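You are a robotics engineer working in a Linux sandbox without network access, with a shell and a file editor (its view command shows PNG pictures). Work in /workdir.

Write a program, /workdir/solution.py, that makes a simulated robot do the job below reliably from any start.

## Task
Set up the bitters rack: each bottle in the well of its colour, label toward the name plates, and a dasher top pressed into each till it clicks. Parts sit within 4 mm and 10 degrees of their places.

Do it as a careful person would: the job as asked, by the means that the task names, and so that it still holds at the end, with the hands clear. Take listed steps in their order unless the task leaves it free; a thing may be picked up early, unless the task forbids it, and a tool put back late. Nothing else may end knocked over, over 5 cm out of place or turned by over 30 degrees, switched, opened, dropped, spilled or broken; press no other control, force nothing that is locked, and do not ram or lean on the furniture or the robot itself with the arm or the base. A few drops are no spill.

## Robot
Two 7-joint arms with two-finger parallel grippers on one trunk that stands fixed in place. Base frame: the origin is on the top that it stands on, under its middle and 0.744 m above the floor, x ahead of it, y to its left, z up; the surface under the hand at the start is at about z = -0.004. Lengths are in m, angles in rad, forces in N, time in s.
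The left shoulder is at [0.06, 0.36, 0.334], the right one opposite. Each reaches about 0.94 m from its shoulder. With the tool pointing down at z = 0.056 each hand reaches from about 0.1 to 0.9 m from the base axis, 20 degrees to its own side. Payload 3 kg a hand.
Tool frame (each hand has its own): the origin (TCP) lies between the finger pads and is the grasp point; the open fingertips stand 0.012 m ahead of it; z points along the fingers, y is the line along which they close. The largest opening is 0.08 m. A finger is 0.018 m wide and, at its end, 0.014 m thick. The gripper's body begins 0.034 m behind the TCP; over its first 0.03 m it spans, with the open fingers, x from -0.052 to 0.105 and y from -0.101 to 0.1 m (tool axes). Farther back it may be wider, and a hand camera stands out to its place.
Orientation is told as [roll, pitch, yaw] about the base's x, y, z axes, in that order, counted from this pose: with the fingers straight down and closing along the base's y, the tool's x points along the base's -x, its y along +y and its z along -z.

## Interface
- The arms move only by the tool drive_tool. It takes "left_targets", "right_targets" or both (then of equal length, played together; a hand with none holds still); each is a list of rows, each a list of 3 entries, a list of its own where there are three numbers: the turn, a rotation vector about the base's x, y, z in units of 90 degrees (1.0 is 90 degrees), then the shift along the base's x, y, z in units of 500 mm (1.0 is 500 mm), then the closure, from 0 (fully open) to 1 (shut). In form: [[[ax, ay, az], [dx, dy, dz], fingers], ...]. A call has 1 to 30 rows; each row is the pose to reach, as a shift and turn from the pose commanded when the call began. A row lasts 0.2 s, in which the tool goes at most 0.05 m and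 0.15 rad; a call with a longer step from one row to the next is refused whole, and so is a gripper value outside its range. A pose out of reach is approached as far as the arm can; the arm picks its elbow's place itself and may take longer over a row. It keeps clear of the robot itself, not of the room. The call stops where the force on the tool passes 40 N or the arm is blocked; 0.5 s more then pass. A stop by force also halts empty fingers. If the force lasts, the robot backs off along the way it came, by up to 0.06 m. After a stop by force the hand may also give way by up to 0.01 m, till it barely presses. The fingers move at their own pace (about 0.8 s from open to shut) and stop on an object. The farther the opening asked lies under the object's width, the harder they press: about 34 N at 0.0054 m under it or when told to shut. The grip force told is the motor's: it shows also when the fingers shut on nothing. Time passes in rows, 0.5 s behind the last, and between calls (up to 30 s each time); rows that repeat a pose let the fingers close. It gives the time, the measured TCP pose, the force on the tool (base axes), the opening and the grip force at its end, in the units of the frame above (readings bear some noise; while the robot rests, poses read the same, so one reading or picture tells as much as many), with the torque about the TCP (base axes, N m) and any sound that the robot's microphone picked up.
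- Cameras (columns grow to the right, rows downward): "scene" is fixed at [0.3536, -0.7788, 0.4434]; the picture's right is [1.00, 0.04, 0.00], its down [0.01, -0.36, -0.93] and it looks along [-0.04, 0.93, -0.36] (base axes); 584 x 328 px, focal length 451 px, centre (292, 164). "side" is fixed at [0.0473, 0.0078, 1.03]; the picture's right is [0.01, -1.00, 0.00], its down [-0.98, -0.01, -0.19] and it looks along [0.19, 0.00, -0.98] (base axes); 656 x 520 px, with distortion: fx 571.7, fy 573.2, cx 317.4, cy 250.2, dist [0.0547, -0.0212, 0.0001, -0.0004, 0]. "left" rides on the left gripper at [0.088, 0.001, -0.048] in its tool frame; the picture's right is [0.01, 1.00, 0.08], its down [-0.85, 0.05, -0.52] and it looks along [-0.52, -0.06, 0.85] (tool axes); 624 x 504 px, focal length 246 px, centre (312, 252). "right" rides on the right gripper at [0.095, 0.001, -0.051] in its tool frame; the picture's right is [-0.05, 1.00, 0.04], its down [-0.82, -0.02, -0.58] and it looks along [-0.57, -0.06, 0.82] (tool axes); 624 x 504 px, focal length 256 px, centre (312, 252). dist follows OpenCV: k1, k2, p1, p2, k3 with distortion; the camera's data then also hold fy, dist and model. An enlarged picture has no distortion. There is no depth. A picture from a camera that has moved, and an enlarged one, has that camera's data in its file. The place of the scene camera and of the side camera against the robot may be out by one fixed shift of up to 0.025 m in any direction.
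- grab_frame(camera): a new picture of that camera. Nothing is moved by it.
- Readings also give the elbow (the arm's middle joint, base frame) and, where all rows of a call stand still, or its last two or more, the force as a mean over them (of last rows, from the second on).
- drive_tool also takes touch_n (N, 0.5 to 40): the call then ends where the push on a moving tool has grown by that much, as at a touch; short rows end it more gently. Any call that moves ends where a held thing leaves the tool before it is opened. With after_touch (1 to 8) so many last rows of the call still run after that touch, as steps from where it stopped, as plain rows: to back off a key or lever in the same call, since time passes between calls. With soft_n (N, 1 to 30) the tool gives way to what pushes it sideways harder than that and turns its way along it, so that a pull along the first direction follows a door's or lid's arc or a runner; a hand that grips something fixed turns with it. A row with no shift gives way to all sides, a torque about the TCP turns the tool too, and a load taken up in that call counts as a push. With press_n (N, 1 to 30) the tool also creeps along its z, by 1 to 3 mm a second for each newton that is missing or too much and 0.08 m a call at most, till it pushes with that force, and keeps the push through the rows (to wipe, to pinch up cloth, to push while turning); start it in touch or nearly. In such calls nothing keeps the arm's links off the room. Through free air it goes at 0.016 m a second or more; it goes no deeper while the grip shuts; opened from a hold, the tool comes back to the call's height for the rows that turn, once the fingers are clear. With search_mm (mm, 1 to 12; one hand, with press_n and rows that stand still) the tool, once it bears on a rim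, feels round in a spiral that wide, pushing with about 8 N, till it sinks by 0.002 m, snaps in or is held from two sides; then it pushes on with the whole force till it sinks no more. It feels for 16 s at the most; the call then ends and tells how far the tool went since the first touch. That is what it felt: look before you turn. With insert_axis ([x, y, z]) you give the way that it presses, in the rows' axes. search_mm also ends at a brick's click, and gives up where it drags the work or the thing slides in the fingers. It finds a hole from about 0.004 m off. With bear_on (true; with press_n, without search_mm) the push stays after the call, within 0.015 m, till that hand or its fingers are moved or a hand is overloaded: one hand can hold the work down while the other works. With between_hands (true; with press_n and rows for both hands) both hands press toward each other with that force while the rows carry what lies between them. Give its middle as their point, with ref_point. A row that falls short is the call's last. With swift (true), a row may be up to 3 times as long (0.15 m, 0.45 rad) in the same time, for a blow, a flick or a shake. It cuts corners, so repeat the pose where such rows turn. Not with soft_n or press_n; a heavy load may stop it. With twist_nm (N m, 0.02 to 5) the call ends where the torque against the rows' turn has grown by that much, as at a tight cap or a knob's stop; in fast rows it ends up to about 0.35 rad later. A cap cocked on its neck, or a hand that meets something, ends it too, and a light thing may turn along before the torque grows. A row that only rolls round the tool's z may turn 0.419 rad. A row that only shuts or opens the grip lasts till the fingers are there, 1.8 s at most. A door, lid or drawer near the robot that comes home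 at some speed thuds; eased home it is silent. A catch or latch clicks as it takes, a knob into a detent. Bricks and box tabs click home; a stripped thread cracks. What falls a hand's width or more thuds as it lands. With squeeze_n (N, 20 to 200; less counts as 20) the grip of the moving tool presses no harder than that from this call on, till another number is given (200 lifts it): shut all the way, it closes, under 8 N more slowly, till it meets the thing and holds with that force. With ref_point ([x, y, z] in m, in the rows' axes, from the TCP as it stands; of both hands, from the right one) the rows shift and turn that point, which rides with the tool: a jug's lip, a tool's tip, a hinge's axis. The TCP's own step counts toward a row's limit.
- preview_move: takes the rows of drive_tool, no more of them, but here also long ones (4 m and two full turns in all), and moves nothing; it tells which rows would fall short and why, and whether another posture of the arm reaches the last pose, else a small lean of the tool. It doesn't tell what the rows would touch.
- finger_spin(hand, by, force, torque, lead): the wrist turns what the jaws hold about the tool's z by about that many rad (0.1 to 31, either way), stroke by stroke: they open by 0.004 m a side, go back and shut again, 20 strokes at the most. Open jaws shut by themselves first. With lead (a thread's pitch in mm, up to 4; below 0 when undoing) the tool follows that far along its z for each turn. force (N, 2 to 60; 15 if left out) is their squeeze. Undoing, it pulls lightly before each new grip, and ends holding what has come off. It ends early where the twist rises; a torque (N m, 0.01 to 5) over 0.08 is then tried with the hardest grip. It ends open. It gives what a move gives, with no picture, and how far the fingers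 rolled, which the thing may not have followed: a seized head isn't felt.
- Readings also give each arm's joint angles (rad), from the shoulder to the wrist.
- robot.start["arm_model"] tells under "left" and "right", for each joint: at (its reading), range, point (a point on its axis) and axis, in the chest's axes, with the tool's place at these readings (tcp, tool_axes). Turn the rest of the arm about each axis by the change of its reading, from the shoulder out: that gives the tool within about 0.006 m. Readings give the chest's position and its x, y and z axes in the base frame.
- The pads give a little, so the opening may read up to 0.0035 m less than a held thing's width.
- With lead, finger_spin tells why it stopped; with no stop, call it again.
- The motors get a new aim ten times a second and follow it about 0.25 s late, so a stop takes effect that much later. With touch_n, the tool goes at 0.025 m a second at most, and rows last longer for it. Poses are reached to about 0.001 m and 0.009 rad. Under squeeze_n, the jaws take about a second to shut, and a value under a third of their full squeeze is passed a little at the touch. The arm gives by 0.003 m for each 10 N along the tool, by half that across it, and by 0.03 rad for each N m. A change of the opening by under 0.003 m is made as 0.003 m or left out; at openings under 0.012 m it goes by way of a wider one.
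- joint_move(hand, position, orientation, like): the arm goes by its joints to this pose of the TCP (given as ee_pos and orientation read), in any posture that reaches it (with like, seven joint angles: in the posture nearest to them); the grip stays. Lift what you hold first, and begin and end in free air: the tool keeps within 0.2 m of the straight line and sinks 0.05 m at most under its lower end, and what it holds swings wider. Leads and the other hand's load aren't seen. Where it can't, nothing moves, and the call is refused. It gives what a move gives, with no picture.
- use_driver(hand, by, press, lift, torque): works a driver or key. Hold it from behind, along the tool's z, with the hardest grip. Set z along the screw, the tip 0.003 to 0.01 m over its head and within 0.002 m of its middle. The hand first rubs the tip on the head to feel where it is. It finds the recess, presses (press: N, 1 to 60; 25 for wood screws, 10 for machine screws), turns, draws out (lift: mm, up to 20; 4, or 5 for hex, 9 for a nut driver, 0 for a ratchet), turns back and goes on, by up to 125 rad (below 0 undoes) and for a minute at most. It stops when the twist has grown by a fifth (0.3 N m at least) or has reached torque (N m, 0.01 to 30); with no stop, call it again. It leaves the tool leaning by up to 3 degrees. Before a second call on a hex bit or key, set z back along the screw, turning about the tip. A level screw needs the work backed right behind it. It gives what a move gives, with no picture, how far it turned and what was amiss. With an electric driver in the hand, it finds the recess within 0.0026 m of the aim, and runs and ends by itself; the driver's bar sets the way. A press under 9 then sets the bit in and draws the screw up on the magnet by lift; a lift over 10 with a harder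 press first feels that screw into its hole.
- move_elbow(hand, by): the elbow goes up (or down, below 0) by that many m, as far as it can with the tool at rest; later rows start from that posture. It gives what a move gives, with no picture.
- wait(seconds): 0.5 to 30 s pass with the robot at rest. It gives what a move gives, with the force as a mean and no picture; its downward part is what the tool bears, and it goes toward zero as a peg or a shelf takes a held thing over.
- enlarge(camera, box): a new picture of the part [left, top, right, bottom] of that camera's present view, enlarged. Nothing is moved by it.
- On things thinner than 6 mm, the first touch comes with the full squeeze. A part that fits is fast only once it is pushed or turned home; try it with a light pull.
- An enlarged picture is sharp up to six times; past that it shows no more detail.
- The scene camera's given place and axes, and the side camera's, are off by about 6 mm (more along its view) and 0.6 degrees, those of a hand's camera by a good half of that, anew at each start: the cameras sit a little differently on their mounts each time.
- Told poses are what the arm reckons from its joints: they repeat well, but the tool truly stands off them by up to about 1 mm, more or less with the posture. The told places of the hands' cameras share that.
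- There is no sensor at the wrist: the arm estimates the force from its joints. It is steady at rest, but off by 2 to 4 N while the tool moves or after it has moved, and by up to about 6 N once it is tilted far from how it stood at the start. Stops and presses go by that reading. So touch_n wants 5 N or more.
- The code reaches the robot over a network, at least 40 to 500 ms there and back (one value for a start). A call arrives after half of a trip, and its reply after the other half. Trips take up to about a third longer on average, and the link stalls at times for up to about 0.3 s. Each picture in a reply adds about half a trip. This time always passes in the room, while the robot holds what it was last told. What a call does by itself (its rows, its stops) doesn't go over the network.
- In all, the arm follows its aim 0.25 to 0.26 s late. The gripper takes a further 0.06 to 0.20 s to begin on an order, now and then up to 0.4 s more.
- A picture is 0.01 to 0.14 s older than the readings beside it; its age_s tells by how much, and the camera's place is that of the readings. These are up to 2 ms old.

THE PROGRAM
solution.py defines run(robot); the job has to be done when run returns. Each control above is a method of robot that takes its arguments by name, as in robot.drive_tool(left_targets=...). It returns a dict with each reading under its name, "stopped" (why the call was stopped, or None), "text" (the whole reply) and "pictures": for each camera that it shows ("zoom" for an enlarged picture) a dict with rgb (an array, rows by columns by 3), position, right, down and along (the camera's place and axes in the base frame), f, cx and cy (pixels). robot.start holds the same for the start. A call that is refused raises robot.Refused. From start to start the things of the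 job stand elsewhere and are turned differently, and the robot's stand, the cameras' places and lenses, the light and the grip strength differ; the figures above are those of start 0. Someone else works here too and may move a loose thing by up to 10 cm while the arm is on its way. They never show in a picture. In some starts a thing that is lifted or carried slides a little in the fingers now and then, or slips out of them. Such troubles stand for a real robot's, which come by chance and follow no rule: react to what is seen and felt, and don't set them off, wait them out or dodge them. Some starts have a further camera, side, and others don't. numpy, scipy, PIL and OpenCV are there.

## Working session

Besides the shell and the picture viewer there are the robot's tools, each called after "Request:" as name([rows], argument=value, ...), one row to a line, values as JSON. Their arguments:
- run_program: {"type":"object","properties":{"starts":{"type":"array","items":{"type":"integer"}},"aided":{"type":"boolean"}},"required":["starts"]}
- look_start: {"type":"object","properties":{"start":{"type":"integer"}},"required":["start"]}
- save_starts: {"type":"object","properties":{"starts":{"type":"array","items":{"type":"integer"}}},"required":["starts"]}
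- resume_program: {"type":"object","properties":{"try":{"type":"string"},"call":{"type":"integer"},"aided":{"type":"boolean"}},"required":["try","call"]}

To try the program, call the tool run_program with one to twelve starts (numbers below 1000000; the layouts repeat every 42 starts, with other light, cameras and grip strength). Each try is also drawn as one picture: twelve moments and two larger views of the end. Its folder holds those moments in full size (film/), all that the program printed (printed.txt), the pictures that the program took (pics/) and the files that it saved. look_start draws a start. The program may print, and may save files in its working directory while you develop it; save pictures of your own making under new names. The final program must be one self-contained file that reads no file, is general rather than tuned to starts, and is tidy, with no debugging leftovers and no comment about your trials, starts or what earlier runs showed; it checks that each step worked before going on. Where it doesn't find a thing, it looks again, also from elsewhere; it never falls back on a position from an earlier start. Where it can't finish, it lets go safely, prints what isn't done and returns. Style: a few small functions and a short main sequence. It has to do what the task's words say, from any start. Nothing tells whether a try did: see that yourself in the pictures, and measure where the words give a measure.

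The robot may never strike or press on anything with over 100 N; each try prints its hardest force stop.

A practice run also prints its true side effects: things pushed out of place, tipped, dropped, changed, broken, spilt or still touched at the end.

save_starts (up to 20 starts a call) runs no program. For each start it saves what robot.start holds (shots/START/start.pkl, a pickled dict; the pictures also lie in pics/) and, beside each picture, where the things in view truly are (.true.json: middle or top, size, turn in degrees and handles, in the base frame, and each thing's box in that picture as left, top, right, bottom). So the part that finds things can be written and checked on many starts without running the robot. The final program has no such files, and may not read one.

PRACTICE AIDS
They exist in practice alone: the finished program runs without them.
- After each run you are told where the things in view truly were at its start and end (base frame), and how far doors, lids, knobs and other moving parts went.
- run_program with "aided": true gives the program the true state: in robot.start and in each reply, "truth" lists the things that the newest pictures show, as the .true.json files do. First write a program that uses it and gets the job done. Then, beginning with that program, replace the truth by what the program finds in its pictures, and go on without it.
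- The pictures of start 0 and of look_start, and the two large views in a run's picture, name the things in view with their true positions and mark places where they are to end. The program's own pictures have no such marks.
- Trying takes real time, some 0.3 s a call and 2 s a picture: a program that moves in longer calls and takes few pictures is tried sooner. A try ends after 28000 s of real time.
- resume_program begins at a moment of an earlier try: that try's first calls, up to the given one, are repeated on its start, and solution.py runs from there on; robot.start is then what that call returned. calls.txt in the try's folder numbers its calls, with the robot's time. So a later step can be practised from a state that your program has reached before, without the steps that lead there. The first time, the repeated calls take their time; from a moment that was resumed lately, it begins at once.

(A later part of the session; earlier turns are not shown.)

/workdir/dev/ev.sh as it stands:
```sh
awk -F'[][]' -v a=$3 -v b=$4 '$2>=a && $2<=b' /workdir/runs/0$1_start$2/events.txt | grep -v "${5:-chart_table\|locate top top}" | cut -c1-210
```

```bash
cd /workdir/dev; cat p4_look.py p4_see.py
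```

```text
# ---------------------------------------------------------------- pictures

def tones(rgb):
    """Colours as a point in the colour wheel and the logarithm of their brightness."""
    rgb = np.float32(rgb) + 8
    bright = rgb.max(axis=-1, keepdims=True)
    return np.concatenate([rgb / bright @ np.float32([[1, 0], [-0.5, 0.866], [-0.5, -0.866]]), np.log(bright)], -1)


def unlike(seen, colour, cast=0.0):
    """How far the tones are from the colour under that cast; it may be somewhat paler or deeper."""
    hue = tones(colour)[:2] + cast
    depth = np.clip(seen[..., :2] @ hue / (hue @ hue), 0.85, 1.3)
    return norm(seen[..., :2] - depth[..., None] * hue, axis=-1)


def cast_of(seen, colour):
    """The slight colour cast that best explains why the colour shows as these tones."""
    seen = seen[np.isfinite(seen[..., 0])]
    cast = np.median(seen - tones(colour), axis=0)[:2] if len(seen) else np.zeros(2)
    return cast / max(1, norm(cast) / 0.2)


class View:
    """A picture from a hand's camera."""

    def __init__(self, arm, picture):
        self.arm, self.told, self.rgb = arm, camera_pose(picture), picture["rgb"]
        self.focal, self.centre = picture["f"], np.array([picture["cx"], picture["cy"]]) - 0.5
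        self.tones = tones(cv2.GaussianBlur(np.float32(self.rgb), (0, 0), 0.6))
        self.hand = arm.hand_thing()

    def local(self, points):
        return carried(inv(self.told @ frame(*self.arm.mount_error)), points)

    def project(self, points):
        local = self.local(points)
        return self.centre + self.focal * local[..., :2] / np.maximum(local[..., 2:], 1e-3)

    def sample(self, pixels):
        """The tones at rows of pixels; not a number where they are hidden or outside the picture."""
        return cv2.remap(self.tones, np.float32(pixels), None, cv2.INTER_LINEAR, borderValue=(np.nan,) * 3)

    def hide(self, things, border=0.002):
        for thing in things:
            for part in thing.parts:
                points = thing.point(part.points + border * np.sign(part.points - part.points.mean(axis=0)))
                pixels = self.project(points[self.local(points)[:, 2] > 0.01])
                if len(pixels):
                    cv2.fillConvexPoly(self.tones, cv2.convexHull(np.int32(pixels.round())), (np.nan,) * 3)
        return self


def wide_view(arm):
    return View(arm, arm.robot.grab_frame(camera=arm.name)["pictures"][arm.name])


def close_view(arm, points, border=12):
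    """An enlarged picture of the part of the view that holds the points."""
    lens, size = arm.lens, np.array(arm.lens["rgb"].shape[1::-1])
    local = carried(inv(arm.pose @ arm.mount @ frame(*arm.mount_error)), points)
    pixels = [lens["cx"], lens["cy"]] + lens["f"] * local[:, :2] / np.maximum(local[:, 2:], 1e-3)
    half = size * np.clip(((np.ptp(pixels, axis=0) / 2 + border) / size).max(), 1 / 12, 0.49)
    middle = np.clip((pixels.min(axis=0) + pixels.max(axis=0)) / 2, half, size - half)
    box = np.r_[middle - half, middle + half].astype(int).tolist()
    return View(arm, arm.robot.enlarge(camera=arm.name, box=box)["pictures"]["zoom"])


def view_of(world, arm, thing):
    """A close view of the thing, with all that may stand in front of it hidden."""
    view = close_view(arm, thing.extent())
    eye = view.told[None, :3, 3]
    nearer = [other for other in world.things() if other.looks and other is not world.rack and other is not thing
              and (thing is world.rack or other.distance(eye) < thing.distance(eye))]
    return view.hide([view.hand] + [arm.load() if other is arm.held else other for other in nearer])


def aim_camera(world, arms, thing, target, eyes, costs, heading=None):
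    """Takes a camera to the best of the eyes from which nothing hides the target; returns its arm."""
    sights = target + (eyes - target)[:, None] * np.linspace(0.1, 0.9, 20)[:, None]
    opaque = [other for other in world.obstacles(but=thing) if other is not GUARD]
    costs = costs + np.minimum(4 * crowding(sights, 0.0, opaque, 0.015), 6) + 20 * np.maximum(0.16 - eyes[:, 0], 0)
    turns, choices = np.arange(0, 360, 30), []
    costs = costs[:, None] + (0 * turns if heading is None else 6 - 6 * np.cos(np.radians(turns - heading)))
    for arm in arms:
        goals = np.array([lookout(arm, eye, target, spin(UP, turn)[:3, 1]) for eye in eyes for turn in turns])
        totals, postures = reach(world, arm, goals, goals, costs.ravel(), world.obstacles(), room=0.03)
        choices.append((totals.min(), arm, postures[totals.argmin()]))
    cost, arm, posture = min(choices, key=lambda choice: choice[0])
    if np.isinf(cost):
        raise Setback(f"no camera gets near the {thing.name}")
    travel(world, arm, posture)
    return arm


def dome(target, distance, azimuths, leans):
    """Points at a distance above a target, at these azimuths and leans from the vertical, in degrees."""
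    return np.array([target + distance * (spin(UP, azimuth) @ spin(Y, lean))[:3, 2]
                     for azimuth, lean in product(azimuths, leans)])


# ---------------------------------------------------------------- fitting outlines

ON_TABLE = np.array([0.01, 0.01, 0, 0, 0, 0.5])
NUDGED = np.array([0.001, 0.001, 0, 0, 0, 0.005])
HELD = np.array([0.0012, 0.0006, 0.0012, 0.002, 0.003, 0.02])
SLIPPED = np.array([0.0015, 0.0006, 0.0015, 0.005, 0.05, 0.1])
SPANS = 0.014, 0.008, 0.005, 0.003, 0.002, 0.0012
CONVINCING = 0.3


def outline(view, thing, part):
    """Points spread evenly along the part's outline, in the thing's frame, and the outline's normals in the picture."""
    pixels, depths = view.project(thing.point(part.points)), abs(view.local(thing.point(part.points))[:, 2])
    corners = cv2.convexHull(np.float32(pixels), returnPoints=False)[:, 0]
    corners = np.r_[corners, corners[0]]
    lengths = np.r_[0, np.cumsum(norm(np.diff(pixels[corners], axis=0), axis=1) * depths[corners[1:]] / view.focal)]
    stations = np.arange(0, lengths[-1] - 1e-6, lengths[-1] ** 0.5 / 130)
    share, side = np.modf(np.interp(stations, lengths, range(len(lengths))))
    first, second = corners[side.astype(int)], corners[side.astype(int) + 1]
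    normals = (pixels[second] - pixels[first]) @ [[0, -1], [1, 0]]
    points = part.points[first] + share[:, None] * (part.points[second] - part.points[first])
    return points, normals / norm(normals, axis=1, keepdims=True)


def find_edges(view, thing, span):
    """The outline's points in sight, their normals, the pixels near them where the part ends, and how sharply."""
    found, kernel, across = [], np.sin(np.arange(-6, 7) * np.pi / 7) / 4.4, np.linspace(-1.3, 1.3, 53)[:, None]
    for look in thing.looks:
        sight = view.told[:3, 3] - thing.point(look.part.points.mean(axis=0))
        if not look.lowest <= np.degrees(np.arcsin(0.999 * sight @ thing.pose[:3, 2] / norm(sight))) <= look.highest:
            continue
        points, normals = outline(view, thing, look.part)
        reach_px = np.maximum(span * view.focal / view.local(thing.point(points))[:, 2:], 2.0)
        lines = view.project(thing.point(points))[:, None] + (reach_px * normals)[:, None] * across
        seen = view.sample(lines)
        stray = unlike(seen, look.colour, cast_of(seen[:, 10:20:3], look.colour))
        hue, light = ndimage.correlate1d([stray, seen[..., 2]], kernel)
        step = hue - look.shine * light + look.contrast * np.minimum(abs(light), 0.5)
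        best = 6 + np.nan_to_num(step * np.hanning(73)[10:-10] ** 0.5)[:, 6:-6].argmax(axis=1)
        keep = np.flatnonzero(np.isfinite(step[:, 26]))
        found.append((points[keep], normals[keep], lines[keep, best[keep]], np.nan_to_num(step[keep, best[keep]])))
    points, normals, pixels, steps = map(np.concatenate, zip(*found))
    return points, normals, pixels, np.clip((steps - 0.02) / 0.1, 0, 1)


def misses(view, thing, points, normals, pixels, _):
    """How far the outline's points are from their edges, in m."""
    places = thing.point(points)
    return ((view.project(places) - pixels) * normals).sum(axis=1) * view.local(places)[:, 2] / view.focal


def agreement(view, thing):
    """The share of the thing's outline that the picture bears out; not a number if too little is in sight."""
    edges = find_edges(view, thing, 0.0025)
    return np.mean(edges[3] / (1 + (misses(view, thing, *edges) / 0.0008) ** 2)) if len(edges[3]) > 25 else np.nan


def settle(views, thing, adjust, count, spans):
    """Finds the `count` numbers, each of about unit size, with which `adjust` lays the outline on the edges."""
    def residuals(trial):
        adjust(trial)
        off = np.concatenate([misses(view, thing, *found) for view, found in zip(views, edges)]) / (0.3 * span)
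        return np.r_[np.concatenate([found[3] for found in edges]) * np.sign(off) * np.log1p(off ** 2) ** 0.5, trial]

    values = np.zeros(count)
    for span in spans:
        edges = [find_edges(view, thing, span) for view in views]
        values = least_squares(residuals, values, method="lm", ftol=1e-3).x
        adjust(values)


def fit(view, thing, spread, axes, spans):
    """A copy of the thing, shifted and turned by about the spread in those axes to match the picture."""
    def adjust(values):
        moved.pose = axes @ frame(*(values * spread).reshape(2, 3)) @ inv(axes) @ thing.pose

    moved = replace(thing)
    settle([view], moved, adjust, 6, spans)
    return moved


def locate(view, thing, poses=(), spread=ON_TABLE, axes=None):
    """Gives the thing the best pose that a fit from its own or one of the poses finds; returns how well that agrees."""
    fits = [fit(view, replace(thing, pose=pose), spread, frame(pose[:3, 3]) if axes is None else axes, SPANS[first:])
            for pose in (thing.pose, *poses) for first in (0, 2)]
    scores = [agreement(view, each) for each in fits]
    aslant = np.array([0.3 < each.pose[2, 2] < 0.95 for each in fits])
    best = (np.nan_to_num(scores) - 0.1 * aslant).argmax()
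    if scores[best] > CONVINCING:
        thing.pose = fits[best].pose
    return scores[best]


def calibrate(world, views):
    """Finds how the cameras sit on their brackets, together with the rack's pose and size."""
    def adjust(values):
        for arm, error in zip(world.arms, values[:12].reshape(2, 2, 3)):
            arm.mount_error = error * [[0.004], [0.006]]
        rack.pose, rack.size = start @ frame(values[12:15] * 0.01, UP * values[15] * 0.05), size + 0.04 * values[16]

    rack, start, size = world.rack, world.rack.pose, world.rack.size
    settle(views, rack, adjust, 17, (0.012, 0.009, 0.006, 0.004, 0.003, 0.003))
    rack.known = True


def label_ink(view, bottle):
    """For each of the bottle's four faces, the share of fine dark print; not a number if it is out of sight."""
    patch, shares = grid(np.arange(-24, 24) / 2000, [-0.0205], np.arange(78, 128) / 2000), []
    for turn in range(0, 360, 90):
        face = replace(bottle, pose=bottle.pose @ spin(UP, turn))
        bright = view.sample(view.project(face.point(patch)).reshape(48, -1, 2))[..., 2]
        paper = np.minimum(ndimage.grey_closing(bright, (1, 13)), ndimage.grey_closing(bright, (13, 1)))
        sight = view.told[:3, 3] - face.point(patch.mean(axis=0))
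        faced = -face.pose[:3, 1] @ sight > 0.2 * norm(sight) and np.isfinite(bright).all()
        shares.append(np.mean(paper - bright > 0.06) if faced else np.nan)
    return np.array(shares)


# ---------------------------------------------------------------- searching the table

# Where the left hand's camera looks from and at; the right one's are mirrored.
LOOKOUTS = (((0.2, 0.12, 0.42), (0.12, 0.08, 0)),
            ((0.44, 0.15, 0.46), (0.42, 0.1, 0)),
            ((0.36, 0.42, 0.52), (0.3, 0.3, 0)))
CELL = 0.004
CELLS = np.stack(np.meshgrid(np.arange(-0.2, 0.9, CELL), np.arange(-0.8, 0.8, CELL), 0, indexing="ij"), -1)[:, :, 0]
AHEAD = (abs(CELLS[..., :2] - [0.33, 0]) < [0.3, 0.55]).all(axis=2)


def balance(view):
    """Takes the light's colour and strength out of a wide view, going by the table, and hides the robot in it."""
    view.hide([view.hand, ROBOT])
    pixels = view.project(CELLS[AHEAD][::7])
    columns, rows = np.int32(pixels[np.isfinite(view.sample(pixels[None])[0, :, 0])]).T
    gain = np.divide(TABLE_TOP, np.median(view.rgb[rows, columns], axis=0))
    view.tones = tones(cv2.GaussianBlur(view.rgb * gain, (0, 0), 0.6))
    return view.hide([view.hand, ROBOT])


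def likeness(seen, colour, tolerance=0.14):
    """From 1 where the tones are those of the colour, in light or shade, down to 0."""
    shade = np.maximum(abs(seen[..., 2] - tones(colour)[2]) - 0.35, 0)
    return np.nan_to_num(np.exp(-(unlike(seen, colour) / tolerance) ** 2 - (shade / 0.35) ** 2))


def evidence(world, views, height, *colours):
    """For each cell, the views that show one of the colours at that height, less those that show bare table there."""
    total = 0
    for view in views:
        seen = view.sample(view.project(CELLS + UP * (world.height + height * world.size)))
        bare = likeness(seen, TABLE_TOP, 0.1)
        total += np.max([likeness(seen, colour) for colour in colours], axis=0) - 0.7 * bare if colours else bare
    return total


def best_match(world, clues, turns=(0,), allowed=True):
    """The score and pose on the table that best lay each clue's points (x, y) on its map."""
    best, allowed = (-np.inf, None), allowed & (AHEAD if world.table_pose is None else world.on_table(CELLS, 0.02))
    for turn in turns:
        score = 0
        for chart, points in clues:
            shifts = np.int32((points * world.size @ spin(UP, turn)[:2, :2].T / CELL).round())
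            score = score + sum(np.roll(chart, -shift, (0, 1)) for shift in shifts) / len(shifts)
        cell = np.unravel_index(np.where(allowed, score, -np.inf).argmax(), allowed.shape)
        if score[cell] > best[0]:
            best = score[cell], frame(CELLS[cell] + UP * world.height) @ spin(UP, turn)
    return best


def find_table(world, views):
    def rim(half):
        return np.r_[grid(np.linspace(-0.75, 0.75, 7), (-1, 1)), grid((-1, 1), np.linspace(-0.95, 0.95, 12))] * half

    bare = np.minimum(evidence(world, views, 0), 1)
    return best_match(world, [(bare, rim(TABLE_HALF - 0.012)), (-bare, rim(TABLE_HALF + 0.012))], range(-20, 21))[1]


def find_rack(world, views):
    """The rack, and the flavours of its name plates from end to end."""
    plates = np.array([part.points.mean(axis=0) + grid((-0.018, 0, 0.018), (-0.006, 0.006), [0]) for part in PLATES])
    clues = [(evidence(world, views, 0.038, *INKS.values()), plates.reshape(-1, 3)[:, :2]),
             (evidence(world, views, 0.038, DARK_WOOD), grid(np.linspace(-0.165, 0.165, 10), (-0.012, 0.04)))]
    score, pose = best_match(world, clues, range(0, 360, 3))
    if score < 1.5:
        raise Setback("the rack is not in sight")
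    seen = np.array([view.sample(view.project(carried(pose, plates * world.size))) for view in views])
    matches = np.transpose([likeness(seen, INKS[flavour], 0.25).sum(axis=(0, 2)) for flavour in FLAVOURS])
    _, order = linear_sum_assignment(-matches)
    flavours = [FLAVOURS[k] for k in order]
    looks = [Look(part, INKS[flavour], shine=0.3) for part, flavour in zip(PLATES, flavours)]
    return Thing("rack", RACK, pose, world.size, looks=looks), flavours


def find_leaflet(world, views):
    across = np.linspace(-0.2, 0.2, 9)
    clues = [(evidence(world, views, height, PAPER), grid(across, [height * 0.625])) for height in (0.007, 0.12, 0.25)]
    clues += [(evidence(world, views, 0), grid(across, [-0.01])),
              (evidence(world, views, 0.03), grid((-0.235, 0.235), [0.02]))]
    _, pose = best_match(world, clues, range(-140, -39, 2), CELLS[..., 0] > 0.3)
    return Thing("leaflet", LEAFLET, pose, 1.03, 0.012)


def find_block(world, views):
    along, bare, options = np.linspace(-0.097, 0.097, 12), evidence(world, views, 0), []
    for shape, height, half in ((BLOCK, 0.016, 0.015), (BLOCK_ON_EDGE, 0.042, 0.004)):
        clues = [(evidence(world, views, height, PALE_WOOD), grid(along, (-half, half))),
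                 (0.3 * bare, grid(along[::2], (-0.05, 0.05)))]
        options.append((*best_match(world, clues, range(0, 180, 3)), shape))
    _, pose, shape = max(options, key=lambda option: option[0])
    return Thing("block", shape, pose, world.size, 0.005)


def find_bottle(world, views, flavour):
    """The bottle of that flavour: standing, lying on a face or an edge or, if nowhere on the table, in its well."""
    charts = [evidence(world, views, height, np.multiply(LIQUIDS[flavour], light))
              for height, light in ((0.025, 0.75), (0.05, 0.85), (0.072, 1))]
    core = grid((-0.012, 0, 0.012), (-0.012, 0, 0.012))
    standing, foot = best_match(world, [(chart / 3, core) for chart in charts])
    fallen, middle = best_match(world, [(charts[0] / 1.2, core * [2.2, 1])], range(0, 180, 10))
    poses = [foot @ spin(UP, turn) for turn in (0, 30, 60)]
    poses += [middle @ spin(UP, turn) @ lying(np.array([-0.036, 0, height]) * world.size, 0) @ spin(UP, roll)
              for turn in (-20, 20, 160, 200, 180, 0) for height, roll in ((0.02, 0), (0.0253, 45))]
    poses = [world.well(flavour)] if max(standing, fallen) < 0.7 else poses if standing > fallen else poses[::-1]
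    guesses = [pose for pose in poses[1:] if norm((pose - poses[0])[:2] @ [0, 0, 0.036, 1]) < 0.05]
    return replace(bottle_at(flavour, poses[0], world.size), margin=0.012, guesses=guesses)


def find_tops(world, views):
    """Small brass things with no brass around them. A top rests on its collar, or on that and its cork."""
    ring = 0.03 * np.array([spin(UP, turn)[:2, 0] for turn in range(0, 360, 45)])
    brass = evidence(world, views, COLLAR_RADIUS, BRASS)
    clues = [(brass, grid((-0.004, 0, 0.004), (-0.004, 0, 0.004))), (-2 * np.maximum(brass, 0), ring)]
    tops, allowed = [], True
    while len(tops) < 8:
        score, pose = best_match(world, clues, allowed=allowed)
        if score < 0.4:
            break
        poses = [lying(pose[:3, 3] + UP * height * world.size, heading) @ spin(Y, lift)
                 for height, lift in ((COLLAR_RADIUS, 0), (0.013, 28)) for heading in np.arange(8) * np.pi / 4]
        tops.append(replace(top_at(poses[0], world.size), guesses=poses[1:]))
        allowed &= norm(CELLS - pose[:3, 3], axis=2) > 0.028
    return tops


def chart_table(world, views):
    """Finds all things roughly in the wide views, hiding each as it is found."""
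    def explained(thing):
        for view in views:
            view.hide([thing], 0.005)
        return thing

    views = [balance(view) for view in views]
    if not world.rack:
        world.table_pose = find_table(world, views)
    rack, flavours = find_rack(world, views)
    if not world.rack or not world.rack.same_place(rack):
        world.rack, world.flavours = rack, flavours
    world.follow_rack()
    for thing in (world.rack, *world.tops.values(), *map(world.bottles.get, world.racked)):
        explained(thing)
    world.fixtures = [explained(find_leaflet(world, views)), explained(find_block(world, views)),
                      walls_at(world.table_pose)]
    for flavour in world.unracked[::-1]:
        world.bottles[flavour] = explained(find_bottle(world, views, flavour))
    world.loose_tops = find_tops(world, views)


def survey(world):
    """Looks over the whole table with both hands; after each setback, from elsewhere."""
    views = []
    for arm, (eye, target) in product(world.arms, np.array(LOOKOUTS)):
        eyes = eye + RNG.uniform(-1, 1, (6, 3)) * np.minimum(0.04 * world.setbacks, [0.14, 0.14, 0.04])
        goals = np.array([lookout(arm, each * [1, arm.side, 1], target * [1, arm.side, 1], Y) for each in eyes])
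        travel(world, arm, best_posture(world, [arm], goals, goals)[1])
        views.append(wide_view(arm))
    chart_table(world, views)
    if not world.arms[0].mount_error.any():
        widen_rests(world)
        close = [rack_view(world, arm, *angles) for arm in world.arms[::-1] for angles in RACK_ANGLES]
        wide = [balance(view) for view in views]
        calibrate(world, [view.hide(world.bottles.values(), 0.008) for view in close + wide])
        chart_table(world, views)


# ---------------------------------------------------------------- looking closely

RACK_ANGLES = (180, 5, 0), (90, 33, 80), (-90, 33, -80), (180, 42, -150)


def rack_view(world, arm, azimuth, lean, heading):
    """A view of the name plates from about that side, with the camera turned about so."""
    target, swerves = world.rack.point([0, -0.02, 0.038]), np.array([-50, -25, 0, 25, 50])
    eyes = dome(target, 0.29, arm.side * azimuth + swerves, [lean, lean / 2])
    costs = grid(abs(swerves) / 40, [0, 1.5]).sum(axis=1)
    aim_camera(world, [arm], world.rack, target, eyes, costs, arm.side * heading)
    return view_of(world, arm, world.rack)


def look_at(world, thing, lean, costs=0.0):
    """A view of the thing from the best of twelve sides."""
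    eyes = dome(thing.middle, 0.27, range(0, 360, 30), [lean, lean / 2 + 12])
    costs = np.repeat(costs + RNG.uniform(0, 1, 12), 2) + [0, 1.5] * 12
    return view_of(world, aim_camera(world, world.arms, thing, thing.middle, eyes, costs), thing)


def examine(world, thing, costs=0.0):
    """Measures a thing from close by, if need be from two sides; returns the view. What is not there is forgotten."""
    for lean in (42, 25) if thing.upright else (5, 20):
        view = look_at(world, thing, lean, costs)
        if locate(view, thing, thing.guesses, NUDGED if thing in world.tops.values() else ON_TABLE) > CONVINCING + 0.1:
            thing.known, thing.guesses, thing.margin = True, (), Thing.margin
            return view
    false_alarm = thing.parts is TOP and thing.guesses
    world.forget(thing)
    if not false_alarm:
        raise Setback(f"the {thing.name} is not where it seemed to be")


def find_label(world, bottle, weights=(1, 1, 1, 1)):
    """Looks at the bottle's faces till its label is seen, and turns its pose to match; tells whether it was."""
    sides, weights = dome(0, 1, range(0, 360, 30), [90]), np.array(weights, float)
    for _ in range(np.count_nonzero(weights) + 1):
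        faces = np.array([-(bottle.pose @ spin(UP, turn))[:3, 1] for turn in range(0, 360, 90)])
        gains = 20 * np.clip(sides @ faces.T - 0.35, 0, 0.35) @ weights
        inks = label_ink(examine(world, bottle, -gains * bottle.known), bottle)
        if not bottle.upright:
            break
        if np.nan_to_num(inks).max() > 0.1:
            bottle.pose = bottle.pose @ spin(UP, 90 * np.nanargmax(inks))
            return True
        weights[np.isfinite(inks)] = 0
    return False


def recheck(world, arm, thing, spread=ON_TABLE):
    """Measures the thing from where the hand is, if it can be seen from there."""
    if locate(view_of(world, arm, thing), thing, spread=spread) <= CONVINCING:
        thing.known = False
        raise Setback(f"the {thing.name} is not where it was")


def check_hold(arm, others=()):
    """Measures how the upright held thing sits in the fingers; returns the view, which shows the other points too."""
    firm, slipped, across = arm.load(), arm.load(), arm.pose[:3, 1]
    view = close_view(arm, np.vstack([firm.extent(), *others]))
    view.hide([view.hand] * (firm.parts is BOTTLE), 0)
    axes = pose_with(arm.pose[:3, 3], np.cross(across, firm.pose[:3, 2]), across, firm.pose[:3, 2])
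    slips = [axes @ spin(axis, turn) @ inv(axes) @ firm.pose for axis in (Y, UP) for turn in (-11, 11)]
    scores = np.array([locate(view, firm, (), HELD, axes), locate(view, slipped, slips, SLIPPED, axes) - 0.11])
    if not scores.max() > CONVINCING:
        raise Setback(f"the {firm.name} is askew in the fingers")
    arm.held.pose = inv(arm.pose) @ (firm, slipped)[scores.argmax()].pose
    return view
```

```bash
cd /workdir/dev; cat p5_job.py debug.py lib.py
```

```text
# ---------------------------------------------------------------- handling

def fetch(world, pick):
    """Carries out a pick, looking at the thing once more from right above it."""
    arm, thing = pick.arm, pick.thing
    arm.grip(pick.opening)
    travel(world, arm, pick.posture)
    recheck(world, arm, thing)
    hover, grip = thing.pose @ pick.hover, thing.pose @ pick.grip
    if norm((hover - arm.aim)[:3, 3]) > 0.008 or norm(turn_between(hover, arm.aim)) > 0.2:
        raise Setback(f"the {thing.name} has moved")
    reached = arm.drive(hover) and arm.drive(grip, step=0.005, touch_n=8)
    if reached:
        arm.grip(0.0)
    if not reached or arm.width < 0.003:
        arm.barred.append(pick.posture)
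        arm.grip(pick.opening)
        arm.drive(hover)
        raise Setback(f"the fingers did not get round the {thing.name}")
    arm.held, arm.origin, thing.pose = thing, (pick.posture, hover, grip), inv(arm.pose) @ thing.pose
    arm.drive(hover)
    return arm


def bring_over(world, arm, places, costs=0.0):
    """Carries the held thing to just above the best of the places; returns which that is."""
    goals = np.array(places) @ inv(arm.held.pose)
    _, posture, choice = best_posture(world, [arm], goals, raised(goals, HOVER), costs, arm.width + 0.012)
    travel(world, arm, posture)
    return choice


def lower(arm, place, depth=0.0):
    """Lowers the held thing onto its place, or into a hole that deep, feeling for the hole if it meets the rim."""
    goal = place @ inv(arm.held.pose)
    arm.drive(raised(goal, depth + 0.008), touch_n=12)
    arm.drive(raised(goal, -0.002), step=0.003, touch_n=7)
    if depth and (arm.pose - goal)[2, 3] > depth / 2:
        arm.trace([arm.aim] * 3, press_n=8, search_mm=4, insert_axis=[0, 0, -1])
    if (arm.pose - goal)[2, 3] > max(depth / 2, 0.005):
        arm.barred.append(arm.joints)
        raise Setback(f"the {arm.held.name} did not go down all the way")


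def let_go(arm, hover=None):
    thing, arm.held = arm.held, None
    thing.pose = arm.pose @ thing.pose
    arm.grip(arm.width + 0.012)
    arm.drive(raised(arm.aim, HOVER) if hover is None else hover)


def set_aside(world, pick):
    """Moves a thing to the best of its pick's places on the table; tells whether there was a pick."""
    if pick:
        arm = fetch(world, pick)
        spot = pick.places[bring_over(world, arm, pick.places, pick.place_costs)]
        lower(arm, spot)
        let_go(arm, raised(arm.aim, 1.5 * HOVER))
        pick.thing.pose, pick.thing.known = spot, False
        pick.thing.guesses = [spot @ spin(spot[2, :3], turn) for turn in (-30, 30)]
    return bool(pick)


def rack_bottle(world, arm, flavour):
    """Stands the held bottle in its well, and looks whether it sits there with its label toward the plate."""
    bottle = arm.held
    bring_over(world, arm, [world.well(flavour)])
    recheck(world, arm, world.rack, NUDGED)
    check_hold(arm)
    lower(arm, world.well(flavour), WELL_DEPTH)
    let_go(arm)
    world.racked.add(flavour)
    bottle.pose = world.well(flavour)
    find_label(world, bottle, (1, 0, 0, 0))
    if bottle.same_place(replace(bottle, pose=world.well(flavour))):
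        world.follow_rack()
    else:
        world.forget(bottle)


def set_top(world, arm):
    """Stands the held top in the neck of a bottle that has none."""
    top, (flavours, places, costs) = arm.held, seats(world)
    choice = bring_over(world, arm, places, costs)
    flavour, seat = flavours[choice], places[choice]
    bottle = world.bottles[flavour]
    arm.drive(raised(seat @ inv(top.pose), 0.025))
    view = check_hold(arm, [bottle.point(BAND.points)])
    band = replace(bottle, looks=bottle.looks[-1:])
    if not locate(view, band, spread=NUDGED, axes=view.told) > CONVINCING:
        bottle.known = False
        raise Setback(f"the {bottle.name} is not where it was")
    seat, arm.snapped = frame(band.place - bottle.place) @ seat, False
    lower(arm, seat, CORK_DEPTH)
    let_go(arm)
    world.loose_tops.remove(top)
    world.tops[flavour] = seated_top(seat, world.size)
    if arm.snapped:
        world.clicked.add(flavour)
    recheck(world, arm, world.tops[flavour], NUDGED)


def press_top(world, flavour):
    """Pushes a top home with the shut fingertips, and listens for its click."""
    def over_spout(turn):
        return frame(top.point(UP * SPOUT_TIP) + UP * 0.02) @ spin(UP, turn) @ DOWNWARD

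    top, turns = world.tops[flavour], range(0, 360, 30)
    goals = np.array([over_spout(turn) for turn in turns])
    arm, posture, choice = best_posture(world, world.arms, goals, raised(goals, 0.03), opening=0.0)
    arm.grip(0.0)
    travel(world, arm, posture)
    recheck(world, arm, top, NUDGED)
    start, arm.snapped = over_spout(turns[choice]), False
    arm.drive(start)
    arm.drive(raised(start, -0.028), step=0.001, touch_n=32)
    if not arm.reading["stopped"]:
        world.forget(top)
    arm.drive(raised(start, 0.03))
    if not arm.snapped:
        raise Setback(f"no click from the top of the {flavour} bottle")
    world.clicked.add(flavour)
    recheck(world, arm, top, NUDGED)


# ---------------------------------------------------------------- the job

MOST_STEPS, MOST_SETBACKS = 60, 8


def hemmed_in(world, top):
    """Whether filling the rack would make this top hard to reach."""
    if world.rack.distance(top.place[None])[0] > 0.09:
        return False
    full = filled(world)
    full.tops = {flavour: top_at(full.seat(flavour), world.size) for flavour in FLAVOURS}
    now, later = (plan_pick(state, top, shifting_grips(top)) for state in (world, full))
    return now and (not later or later.cost > max(now.cost + 1.5, 7))


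def move_bottle(world, flavour):
    """Racks the bottle or, if it has fallen or its label is hidden, sets it aside; tells whether it could."""
    bottle = world.bottles[flavour]
    if find_label(world, bottle) and (pick := plan_pick(world, bottle, [neck_grips(bottle)], [world.well(flavour)])):
        rack_bottle(world, fetch(world, pick), flavour)
        return True
    grips = neck_grips(bottle) if bottle.upright else body_grips(bottle)
    pick = plan_pick(world, bottle, [grips], free_places(world, bottle))
    return set_aside(world, pick if bottle.upright else cheapest([pick, plan_shift(world, bottle)]))


def next_bottle(world):
    """Moves one of the bottles, or first a top that they would hem in; tells whether it could."""
    return (set_aside(world, cheapest(plan_shift(world, top) for top in world.loose_tops if hemmed_in(world, top)))
            or any(move_bottle(world, flavour) for flavour in world.unracked))


def next_top(world):
    """Sets a top into a bottle or, if that is easier, first lays one more handily; tells whether it could."""
    if not world.untopped:
        return False
    _, places, costs = seats(world)
    pick = best = cheapest(plan_pick(world, top, [setting_grips(top)], places, costs) for top in world.loose_tops)
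    if not pick or pick.cost > 11:
        best = cheapest([pick] + [plan_shift(world, top) for top in world.loose_tops])
    if not pick or best is not pick:
        return set_aside(world, best)
    set_top(world, fetch(world, pick))
    return True


def next_press(world):
    waiting = [flavour for flavour in world.flavours if flavour in world.tops and flavour not in world.clicked]
    if waiting:
        press_top(world, waiting[0])
    return bool(waiting)


def take_stock(world):
    """Looks closely at what is only roughly known. A top that is missing from the table is sought in the bottles."""
    for thing in (world.rack, *map(world.bottles.get, world.racked), *world.tops.values(), *world.loose_tops):
        if thing in world.loose_tops[len(world.untopped):]:
            world.forget(thing)
        elif not thing.known:
            examine(world, thing)
    for flavour in world.untopped:
        if world.setbacks and not world.unracked and len(world.loose_tops) < len(world.untopped):
            world.tops[flavour] = replace(seated_top(world.seat(flavour), world.size), guesses=[world.seat(flavour)])
            examine(world, world.tops[flavour])


def advance(world):
    """Does the next step of the job."""
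    if world.unracked:
        if not next_bottle(world):
            raise Setback("no grip reaches the remaining bottles")
    elif not (next_top(world) or next_press(world)):
        raise Setback("no further top is in sight and within reach")


def unseen_things():
    """Where the leaflet and the walls may stand, for all that is known before the first look."""
    walls = [walls_at(frame([0.38, -0.2, 0]) @ spin(UP, turn)) for turn in (-14, 14)]
    return walls + [Thing("leaflet", [slab(200, 900, 0, 290)], frame(X * 0.62))]


def rise(world):
    """Takes the hands up and back from where they start."""
    for arm in world.arms:
        arm.drive(raised(arm.aim, 0.42 - arm.aim[2, 3]), step=0.025)
        arm.drive(frame([0.46, 0.36 * arm.side, 0.42]) @ DOWNWARD, step=0.025)
        eye, target = np.multiply(LOOKOUTS[-1], [1, arm.side, 1])
        arm.rest = arm.solve(lookout(arm, eye, target, Y)[None], np.array([[-0.1, -0.3, 0, 2, 0, 1.8, -0.1]]))[0][0]


def stand_back(world):
    """Lifts the hands off the work, returns what they hold to where it came from, and takes them to their rest."""
    for arm in sorted(world.arms, key=lambda each: each.aim[2, 3]):
        if arm.aim[2, 3] < 0.25:
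            arm.drive(raised(arm.aim, HOVER), touch_n=12)
        if arm.held:
            posture, hover, grip = arm.origin
            travel(world, arm, posture)
            arm.drive(hover)
            arm.drive(grip, step=0.005, touch_n=7)
            let_go(arm, hover)
        travel(world, arm, arm.rest)


def put_down(world):
    """Sets what the hands still hold on whatever is right below it."""
    for arm in world.arms:
        if arm.held:
            arm.drive(raised(arm.aim, world.height - arm.aim[2, 3]), step=0.005, touch_n=7)
            let_go(arm)


def report(world):
    for flavour in FLAVOURS:
        if flavour not in world.racked:
            print(f"Not done: the {flavour} bottle is not in its well.")
        if flavour not in world.clicked:
            print(f"Not done: the {flavour} bottle has no top clicked in.")


def attempt(world, *steps):
    """Takes the steps, counting the setbacks in a row; tells whether all went as planned."""
    try:
        for step in steps:
            step(world)
        world.setbacks = 0
    except (Setback, world.arms[0].robot.Refused) as trouble:
        print(f"Setback: {trouble}.")
        world.setbacks += 1
    return not world.setbacks


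def run(robot):
    world = World([Arm(robot, "left"), Arm(robot, "right")], unseen_things())
    attempt(world, rise, stand_back, survey)
    for _ in range(MOST_STEPS):
        fresh_look = (stand_back, survey) if world.setbacks else ()
        attempt(world, *fresh_look, take_stock, advance)
        if len(world.clicked) == len(FLAVOURS) or world.setbacks == MOST_SETBACKS:
            break
    if not any(attempt(world, stand_back) for _ in range(3)):
        attempt(world, put_down, stand_back)
    report(world)


import pickle,time,sys,builtins
LOG=[];EV=[];_run=run;W=[None]
def note(*a): EV.append(f'[{SPY.n}] '+' '.join(map(str,a)))
def print(*a): note(*a); builtins.print(f'[{SPY.n}]',*a)
class Spy:
    def __init__(s,r): s.r=r; s.start=r.start; s.Refused=r.Refused; s.S=dict(r.start); s.n=0
    def __getattr__(s,n):
        def call(**k):
            if s.n>1100: raise SystemExit
            try: r=getattr(s.r,n)(**k)
            except s.r.Refused as e:
                note('REFUSED',n,e,np.round(k.get('like',0),2),s.S.get(k.get('hand','')+'_joint angles')); raise
            s.n+=1
            if r['pictures']:
                h=k['camera']; f=sys._getframe(1); st=[]; th=None
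                while f: st.append(f.f_code.co_name); th=th or f.f_locals.get('load') or f.f_locals.get('thing'); f=f.f_back
                kind=th.name.split()[-1] if th else ''
                tag='calib' if 'rack_view' in st else 'survey' if 'survey' in st else 'held_'+kind if 'check_hold' in st else ('re_' if 'fetch' in st else 'press_' if 'press_top' in st else 'put_')+kind if 'recheck' in st else kind
                LOG.append(dict(tag=tag,arm=h,truth=r.get('truth'),call=s.n,reading={a:b for a,b in s.S.items() if a.startswith(h)},guess=th and th.pose,name=th and th.name,fits=[]))
            elif n!='preview_move':
                s.S.update(r); h=k.get('hand') or ('left' if 'left_targets' in k else 'right')
                ex={a[-20:]:b for a,b in r.items() if not a.startswith(('stopped','text','time','truth','pictures','chest','left_','right_','left joints','right joints','stops so'))}
                st=r['stopped'][:90] if r['stopped'] and 'as much as was asked' not in r['stopped'] else ''
                if n=='joint_move' and abs(np.array(k['like'])-r[h+'_joint angles']).max()>.3: ex['posture']=(np.round(k['like'],2).tolist(),r[h+'_joint angles'])
                if ex or st: note('!',n,h,st,ex)
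            return r
        return call
def _wrap(name,fmt,pre=lambda a:None):
    f=globals()[name]
    def g(*a,**k):
        p=pre(a); r=f(*a,**k); t=fmt(a,r,p)
        if t: note(name,t)
        return r
    globals()[name]=g
_wrap('fetch',lambda a,r,p:f'{a[1].thing.name[:6]} {r.name[0]} c{a[1].cost:.1f} w{r.width*1000:.1f} tilt {np.degrees(np.arccos(-r.pose[2,2])):.0f}',lambda a:note('plan',a[1].thing.name,a[1].thing.place.round(3),a[1].arm.name,a[1].posture.round(2)))
_wrap('lower',lambda a,r,p:((a[0].load().place-a[1][:3,3])*1000).round(1).tolist())
_wrap('press_top',lambda a,r,p:a[1])
SC=[]
_wrap('best_match',lambda a,r,p:SC.append(round(float(r[0]),1)))
_wrap('chart_table',lambda a,r,p:f'{SC} tops {len(a[0].loose_tops)}',lambda a:SC.clear())
_wrap('calibrate',lambda a,r,p:[(x.mount_error*1000).ravel().round(1).tolist() for x in a[0].arms]+[a[0].rack.place.round(4),round(a[0].size,4)])
def _fit(a,r,p):
    LOG[-1]['fits'].append((a[1].name,p,a[1].pose,r))
    return f"{LOG[-1]['tag']} {a[1].name} {r:.2f} {((a[1].pose-p)[:3,3]*1000).round(1)} {np.degrees(turn_between(p,a[1].pose)).round(1)}"
_wrap('locate',_fit,lambda a:a[1].pose)
_glide=Arm.glide
def _g(s,p):
    _glide(s,p); d=abs(s.joints-p).max(); e=norm(s.chain(p[None])[0][0,:3,3]-s.pose[:3,3])
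    if d>.4 or e>.005: note('glide off',round(d,2),round(e,3),p.round(2),s.joints.round(2))
Arm.glide=_g
def run(robot):
    global SPY
    SPY=Spy(robot); t=time.time(); np.set_printoptions(suppress=True,linewidth=200)
    try: _run(SPY)
    finally:
        pickle.dump(LOG,open('log.pkl','wb')); open('events.txt','w').write('\n'.join(EV)+'\n'); print('real %.0f cpu %.0f'%(time.time()-t,time.process_time()))
import sys,time,os
for f in ('p1_geo','p2_arm','p3_plan','p4_look','p4_see','p5_job'): exec(compile(open(f'/workdir/dev/{f}.py').read(),f'/workdir/dev/{f}.py','exec'))
from truth import layout,start
from runlog import log,runs,load
from sheet import sheet,save
np.set_printoptions(precision=2,suppress=True,linewidth=200)
def blank(s=0):
    class R: pass
    R.start=start(s); return World([Arm(R,'left'),Arm(R,'right')],[])
def mkview(w,l):
    a=w.arms[l['arm']=='right']; a.reading=l['reading']; return View(a,load(l['file']))
def yaw(t): return np.degrees(np.arctan2(*t.pose[1::-1,0 if t.upright else 2]))
def centre(t): return t.point(UP*(.052 if t.parts is BOTTLE else 0)+Y*(.1 if t.parts is LEAFLET else 0))
def err(t,T,mod=360):
    c=[u for u in T if t.name.split()[0] in u['name']]
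    if not c: return np.full(3,np.nan)
    u=min(c,key=lambda u:norm(u['centre']-centre(t))); return np.r_[(centre(t)-u['centre'])[:2]*1000,(yaw(t)-u['yaw']+mod/2)%mod-mod/2]
def draw(view,things,edges=True):
    im=view.rgb.copy(); im[np.isnan(view.tones[...,0])]//=2
    for t in things:
        for p in [k.part for k in t.looks] or t.parts[:1]:
            cv2.polylines(im,[np.int32(cv2.convexHull(np.float32(view.project(t.point(p.points))))*8)],True,(0,255,255),1,cv2.LINE_AA,3)
        if edges and t.looks:
            e=find_edges(view,t,.0025)
            for p,k in zip(e[2],e[3]): cv2.circle(im,tuple(np.int32(p.round()).tolist()),2,(255,255,255) if k>.5 else (0,0,0),-1)
    return im
import pickle
def calibrated(r,fresh=False):
    L=log(r); w=blank(); f=r+'/cal.pkl'
    if os.path.exists(f) and not fresh:
        P,s,E=pickle.load(open(f,'rb')); w.rack=Thing('rack',RACK,P,s,looks=[Look(p,INKS[k],.3) for p,k in zip(PLATES,FLAVOURS)])
        for a,e in zip(w.arms,E): a.mount_error=e
        return w,L
    V=[mkview(w,l) for l in [l for l in L if l['tag']=='survey'][:6]]; chart_table(w,V); C=[mkview(w,l) for l in L if l['tag']=='calib']
    for v in V: balance(v)
    for v in V+C: v.hide([v.hand]).hide(w.bottles.values(),.008)
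    calibrate(w,V+C); pickle.dump((w.rack.pose,w.size,[a.mount_error for a in w.arms]),open(f,'wb')); return w,L
def from_t(t,s):
    c=np.array(t['centre']); y=np.radians(t['yaw'])
    if t['name']=='dasher top': return top_at(lying(c,y) if t['tilt']>60 else frame(c),s)
    return bottle_at(t['name'].split()[0],frame(c-UP*.052*s,UP*y),s)
def picture(v,P): return cv2.remap(v.rgb,np.float32(v.project(P)),None,cv2.INTER_LINEAR)
def central(v,T,name,near=None):
    c=[t for t in T if name in t['name']]
    if near is not None: 
        c=[t for t in c if norm(t['centre']-near)<.04]; return min(c,key=lambda t:norm(t['centre']-near)) if c else None
    return min(c,key=lambda t:norm(v.project(np.array([t['centre']]))[0]-np.array(v.rgb.shape[1::-1])/2)) if c else None
def cases(pat,tags,most=4):
    """yield (run,world,log entry,view,truth) ; at most `most` views per thing and place"""
    for r in sum((runs(p+'*') for p in pat.split(',')),[]):
        w,L=calibrated(r); n={}
        for l in L:
            if l['tag'] not in tags.split(',') or not l['truth']: continue
            b='bottle' in l['name']; u=central(None,l['truth'],l['name'].split()[0] if b else 'dasher top',l['guess'][:3]@[0,0,.052*b,1])
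            if u is None: continue
            k=(l['tag'],u['name'],tuple(np.round(u['centre'],2))); n[k]=n.get(k,0)+1
            if n[k]>most: continue
            v=mkview(w,l); t=from_t(u,w.size); eye=v.told[None,:3,3]
            others=[from_t(o,w.size) for o in l['truth'] if o is not u and ('bottle' in o['name'] or 'top' in o['name'])]
            v.others=[o for o in others if o.distance(eye)<t.distance(eye)]
            yield r,w,l,v,u
```

```bash
cd /workdir/dev; sh ev.sh 24 95 0 205 xxx; echo; grep -n "omething\|stopped\|fell\|Setback\|force" ../runs/024_start86/events.txt | cut -c1-250; cat ../runs/024_start86/printed.txt | tail -20
```

```text
[19] chart_table [0.7, 6.4, 15.1, 7.2, 6.1, 3.1, 2.0, 3.2, 2.0, 4.5, 2.9, 3.5, 1.9, 3.0, 2.0, 4.9, 4.3, 3.8, 2.3, 0.6, 0.4] tops 5
[41] calibrate [[-3.7, -1.1, 3.3, -2.9, 4.0, 3.1], [-2.4, 1.9, 7.7, 5.5, 1.7, -1.0], array([ 0.3294, -0.0341, -0.0084]), np.float64(0.968)]
[41] chart_table [7.5, 16.0, 7.4, 6.6, 3.2, 2.0, 3.3, 2.0, 4.7, 2.9, 0.1, 0.1, 3.2, 1.9, 4.7, 4.3, 3.6, 3.4, 2.8, 2.7, 0.4, 0.4] tops 7
[44] locate top top 0.83 [-2.8 -0.3  0. ] [  0.   -0.  175.8]
[46] locate top top 0.81 [-1.8  0.5  0. ] [ 0.  -0.  48.7]
[51] locate top top 0.78 [ 0.3 -4.4  0. ] [   0.     0.  -102.1]
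[56] locate top top 0.26 [0. 0. 0.] [0. 0. 0.]
[58] locate top top 0.38 [3.4 3.3 0. ] [ -0.    0.  157.6]
[61] locate top top 0.84 [-4.8  3.1  0. ] [  0.    0.  134.8]
[63] locate top top 0.75 [2.8 2.2 0. ] [ -0.    0.  174.7]
[66] locate bottle orange bottle 0.74 [ 0.1 -0.2  0. ] [ 0.   0.  35.6]
[69] locate bottle orange bottle 0.64 [ 1.  -0.3  0. ] [ 0.   0.  -0.9]
[69] plan orange bottle [ 0.353  0.235 -0.008] left [ 0.47 -0.15 -0.05  2.81 -0.12  0.73 -3.32]
[74] locate re_bottle orange bottle 0.73 [-0.5  0.4  0. ] [ 0.   0.  -0.6]
[78] fetch orange l c3.8 w19.2 tilt 15
[94] locate put_rack rack 0.95 [-0.9 -0.   0. ] [0.  0.  0.2]
[95] locate held_ orange bottle 0.50 [-0.4  0.9  0.6] [-0.1 -0.   0.5]
[95] locate held_ orange bottle 0.51 [-0.4  0.6  0.8] [-0.8  0.1  0.9]
[97] lower [0.5, -0.4, 0.5]
[104] locate bottle orange bottle 0.57 [ 1.5 -1.4  0. ] [ 0.   0.  -0.4]
[106] locate bottle celery bottle 0.13 [0. 0. 0.] [0. 0. 0.]
[112] locate bottle celery bottle 0.16 [0. 0. 0.] [0. 0. 0.]
[112] Setback: the celery bottle is not where it seemed to be.
[130] chart_table [7.3, 15.3, 7.4, 6.6, 3.1, 1.9, 3.2, 1.7, 4.4, 2.6, 0.2, 0.0, 4.7, 4.7, 4.4, 3.6, 2.6, 2.3, 0.4, 0.2] tops 7
[133] locate top top 0.78 [-2.6 -0.5  0. ] [  0.    0.  175.9]
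[135] locate top top 0.82 [-1.9  0.1  0. ] [ 0.  -0.  48.7]
[140] locate top top 0.76 [ 0.1 -0.6  0. ] [  -0.    -0.  -102.1]
[143] locate top top 0.83 [-5.   3.4  0. ] [  0.    0.  134.8]
[146] locate top top 0.37 [-3.9 -3.4  0. ] [ -0.    0.  136.6]
[148] locate top top 0.25 [0. 0. 0.] [0. 0. 0.]
[151] locate top top 0.75 [2.9 2.3 0. ] [ -0.    0.  174.6]
[155] locate bottle celery bottle 0.21 [0. 0. 0.] [0. 0. 0.]
[157] locate bottle celery bottle 0.22 [0. 0. 0.] [0. 0. 0.]
[157] Setback: the celery bottle is not where it seemed to be.
[175] chart_table [7.2, 15.5, 7.3, 6.7, 3.3, 2.3, 3.2, 1.9, 4.7, 3.2, 0.1, 0.1, 4.9, 4.8, 4.5, 3.6, 2.3, 2.2, 0.3] tops 6
[178] locate top top 0.79 [-2.6 -0.6  0. ] [ -0.    0.  175.8]
[180] locate top top 0.80 [-1.8  0.1  0. ] [ 0.  -0.  48.7]
[185] locate top top 0.82 [ 0.1 -0.4  0. ] [   0.     0.  -102.2]
[189] locate top top 0.84 [-5.   3.1  0. ] [  0.    0.  134.8]
[192] locate top top 0.33 [ 3.  -4.8  0. ] [ 0.  -0.  49.4]
[194] locate top top 0.22 [0. 0. 0.] [0. 0. 0.]
[197] locate top top 0.79 [2.6 2.3 0. ] [  0.    0.  174.6]
[199] locate bottle celery bottle 0.08 [0. 0. 0.] [0. 0. 0.]
[201] locate bottle celery bottle 0.24 [0. 0. 0.] [0. 0. 0.]
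[201] Setback: the celery bottle is not where it seemed to be.

54:[203] ! drive_tool left stopped in row 3 (left hand): the force on the tool passed its limit at 60 N (the readings {}
56:[204] ! joint_move left stopped (left hand): the force on the tool passed its limit at 48 N (the readings are from {'posture': ([-0.96, 0.51, 1.28, 2.7, 0.85, 0.18, -1.87], [-0.801, 0.133, 1.087, 2.642, 1.033, 0.515, -1.868])}
57:[204] Setback: the left arm fell short of its goal.
127:[453] ! drive_tool right stopped in row 3 (right hand): it sank and bears again, or is held from two sides; the com {'ince the first touch': [0.0012, -0.001, -0.0087]}
[204] Setback: the left arm fell short of its goal.
[562] real 1612 cpu 257
```

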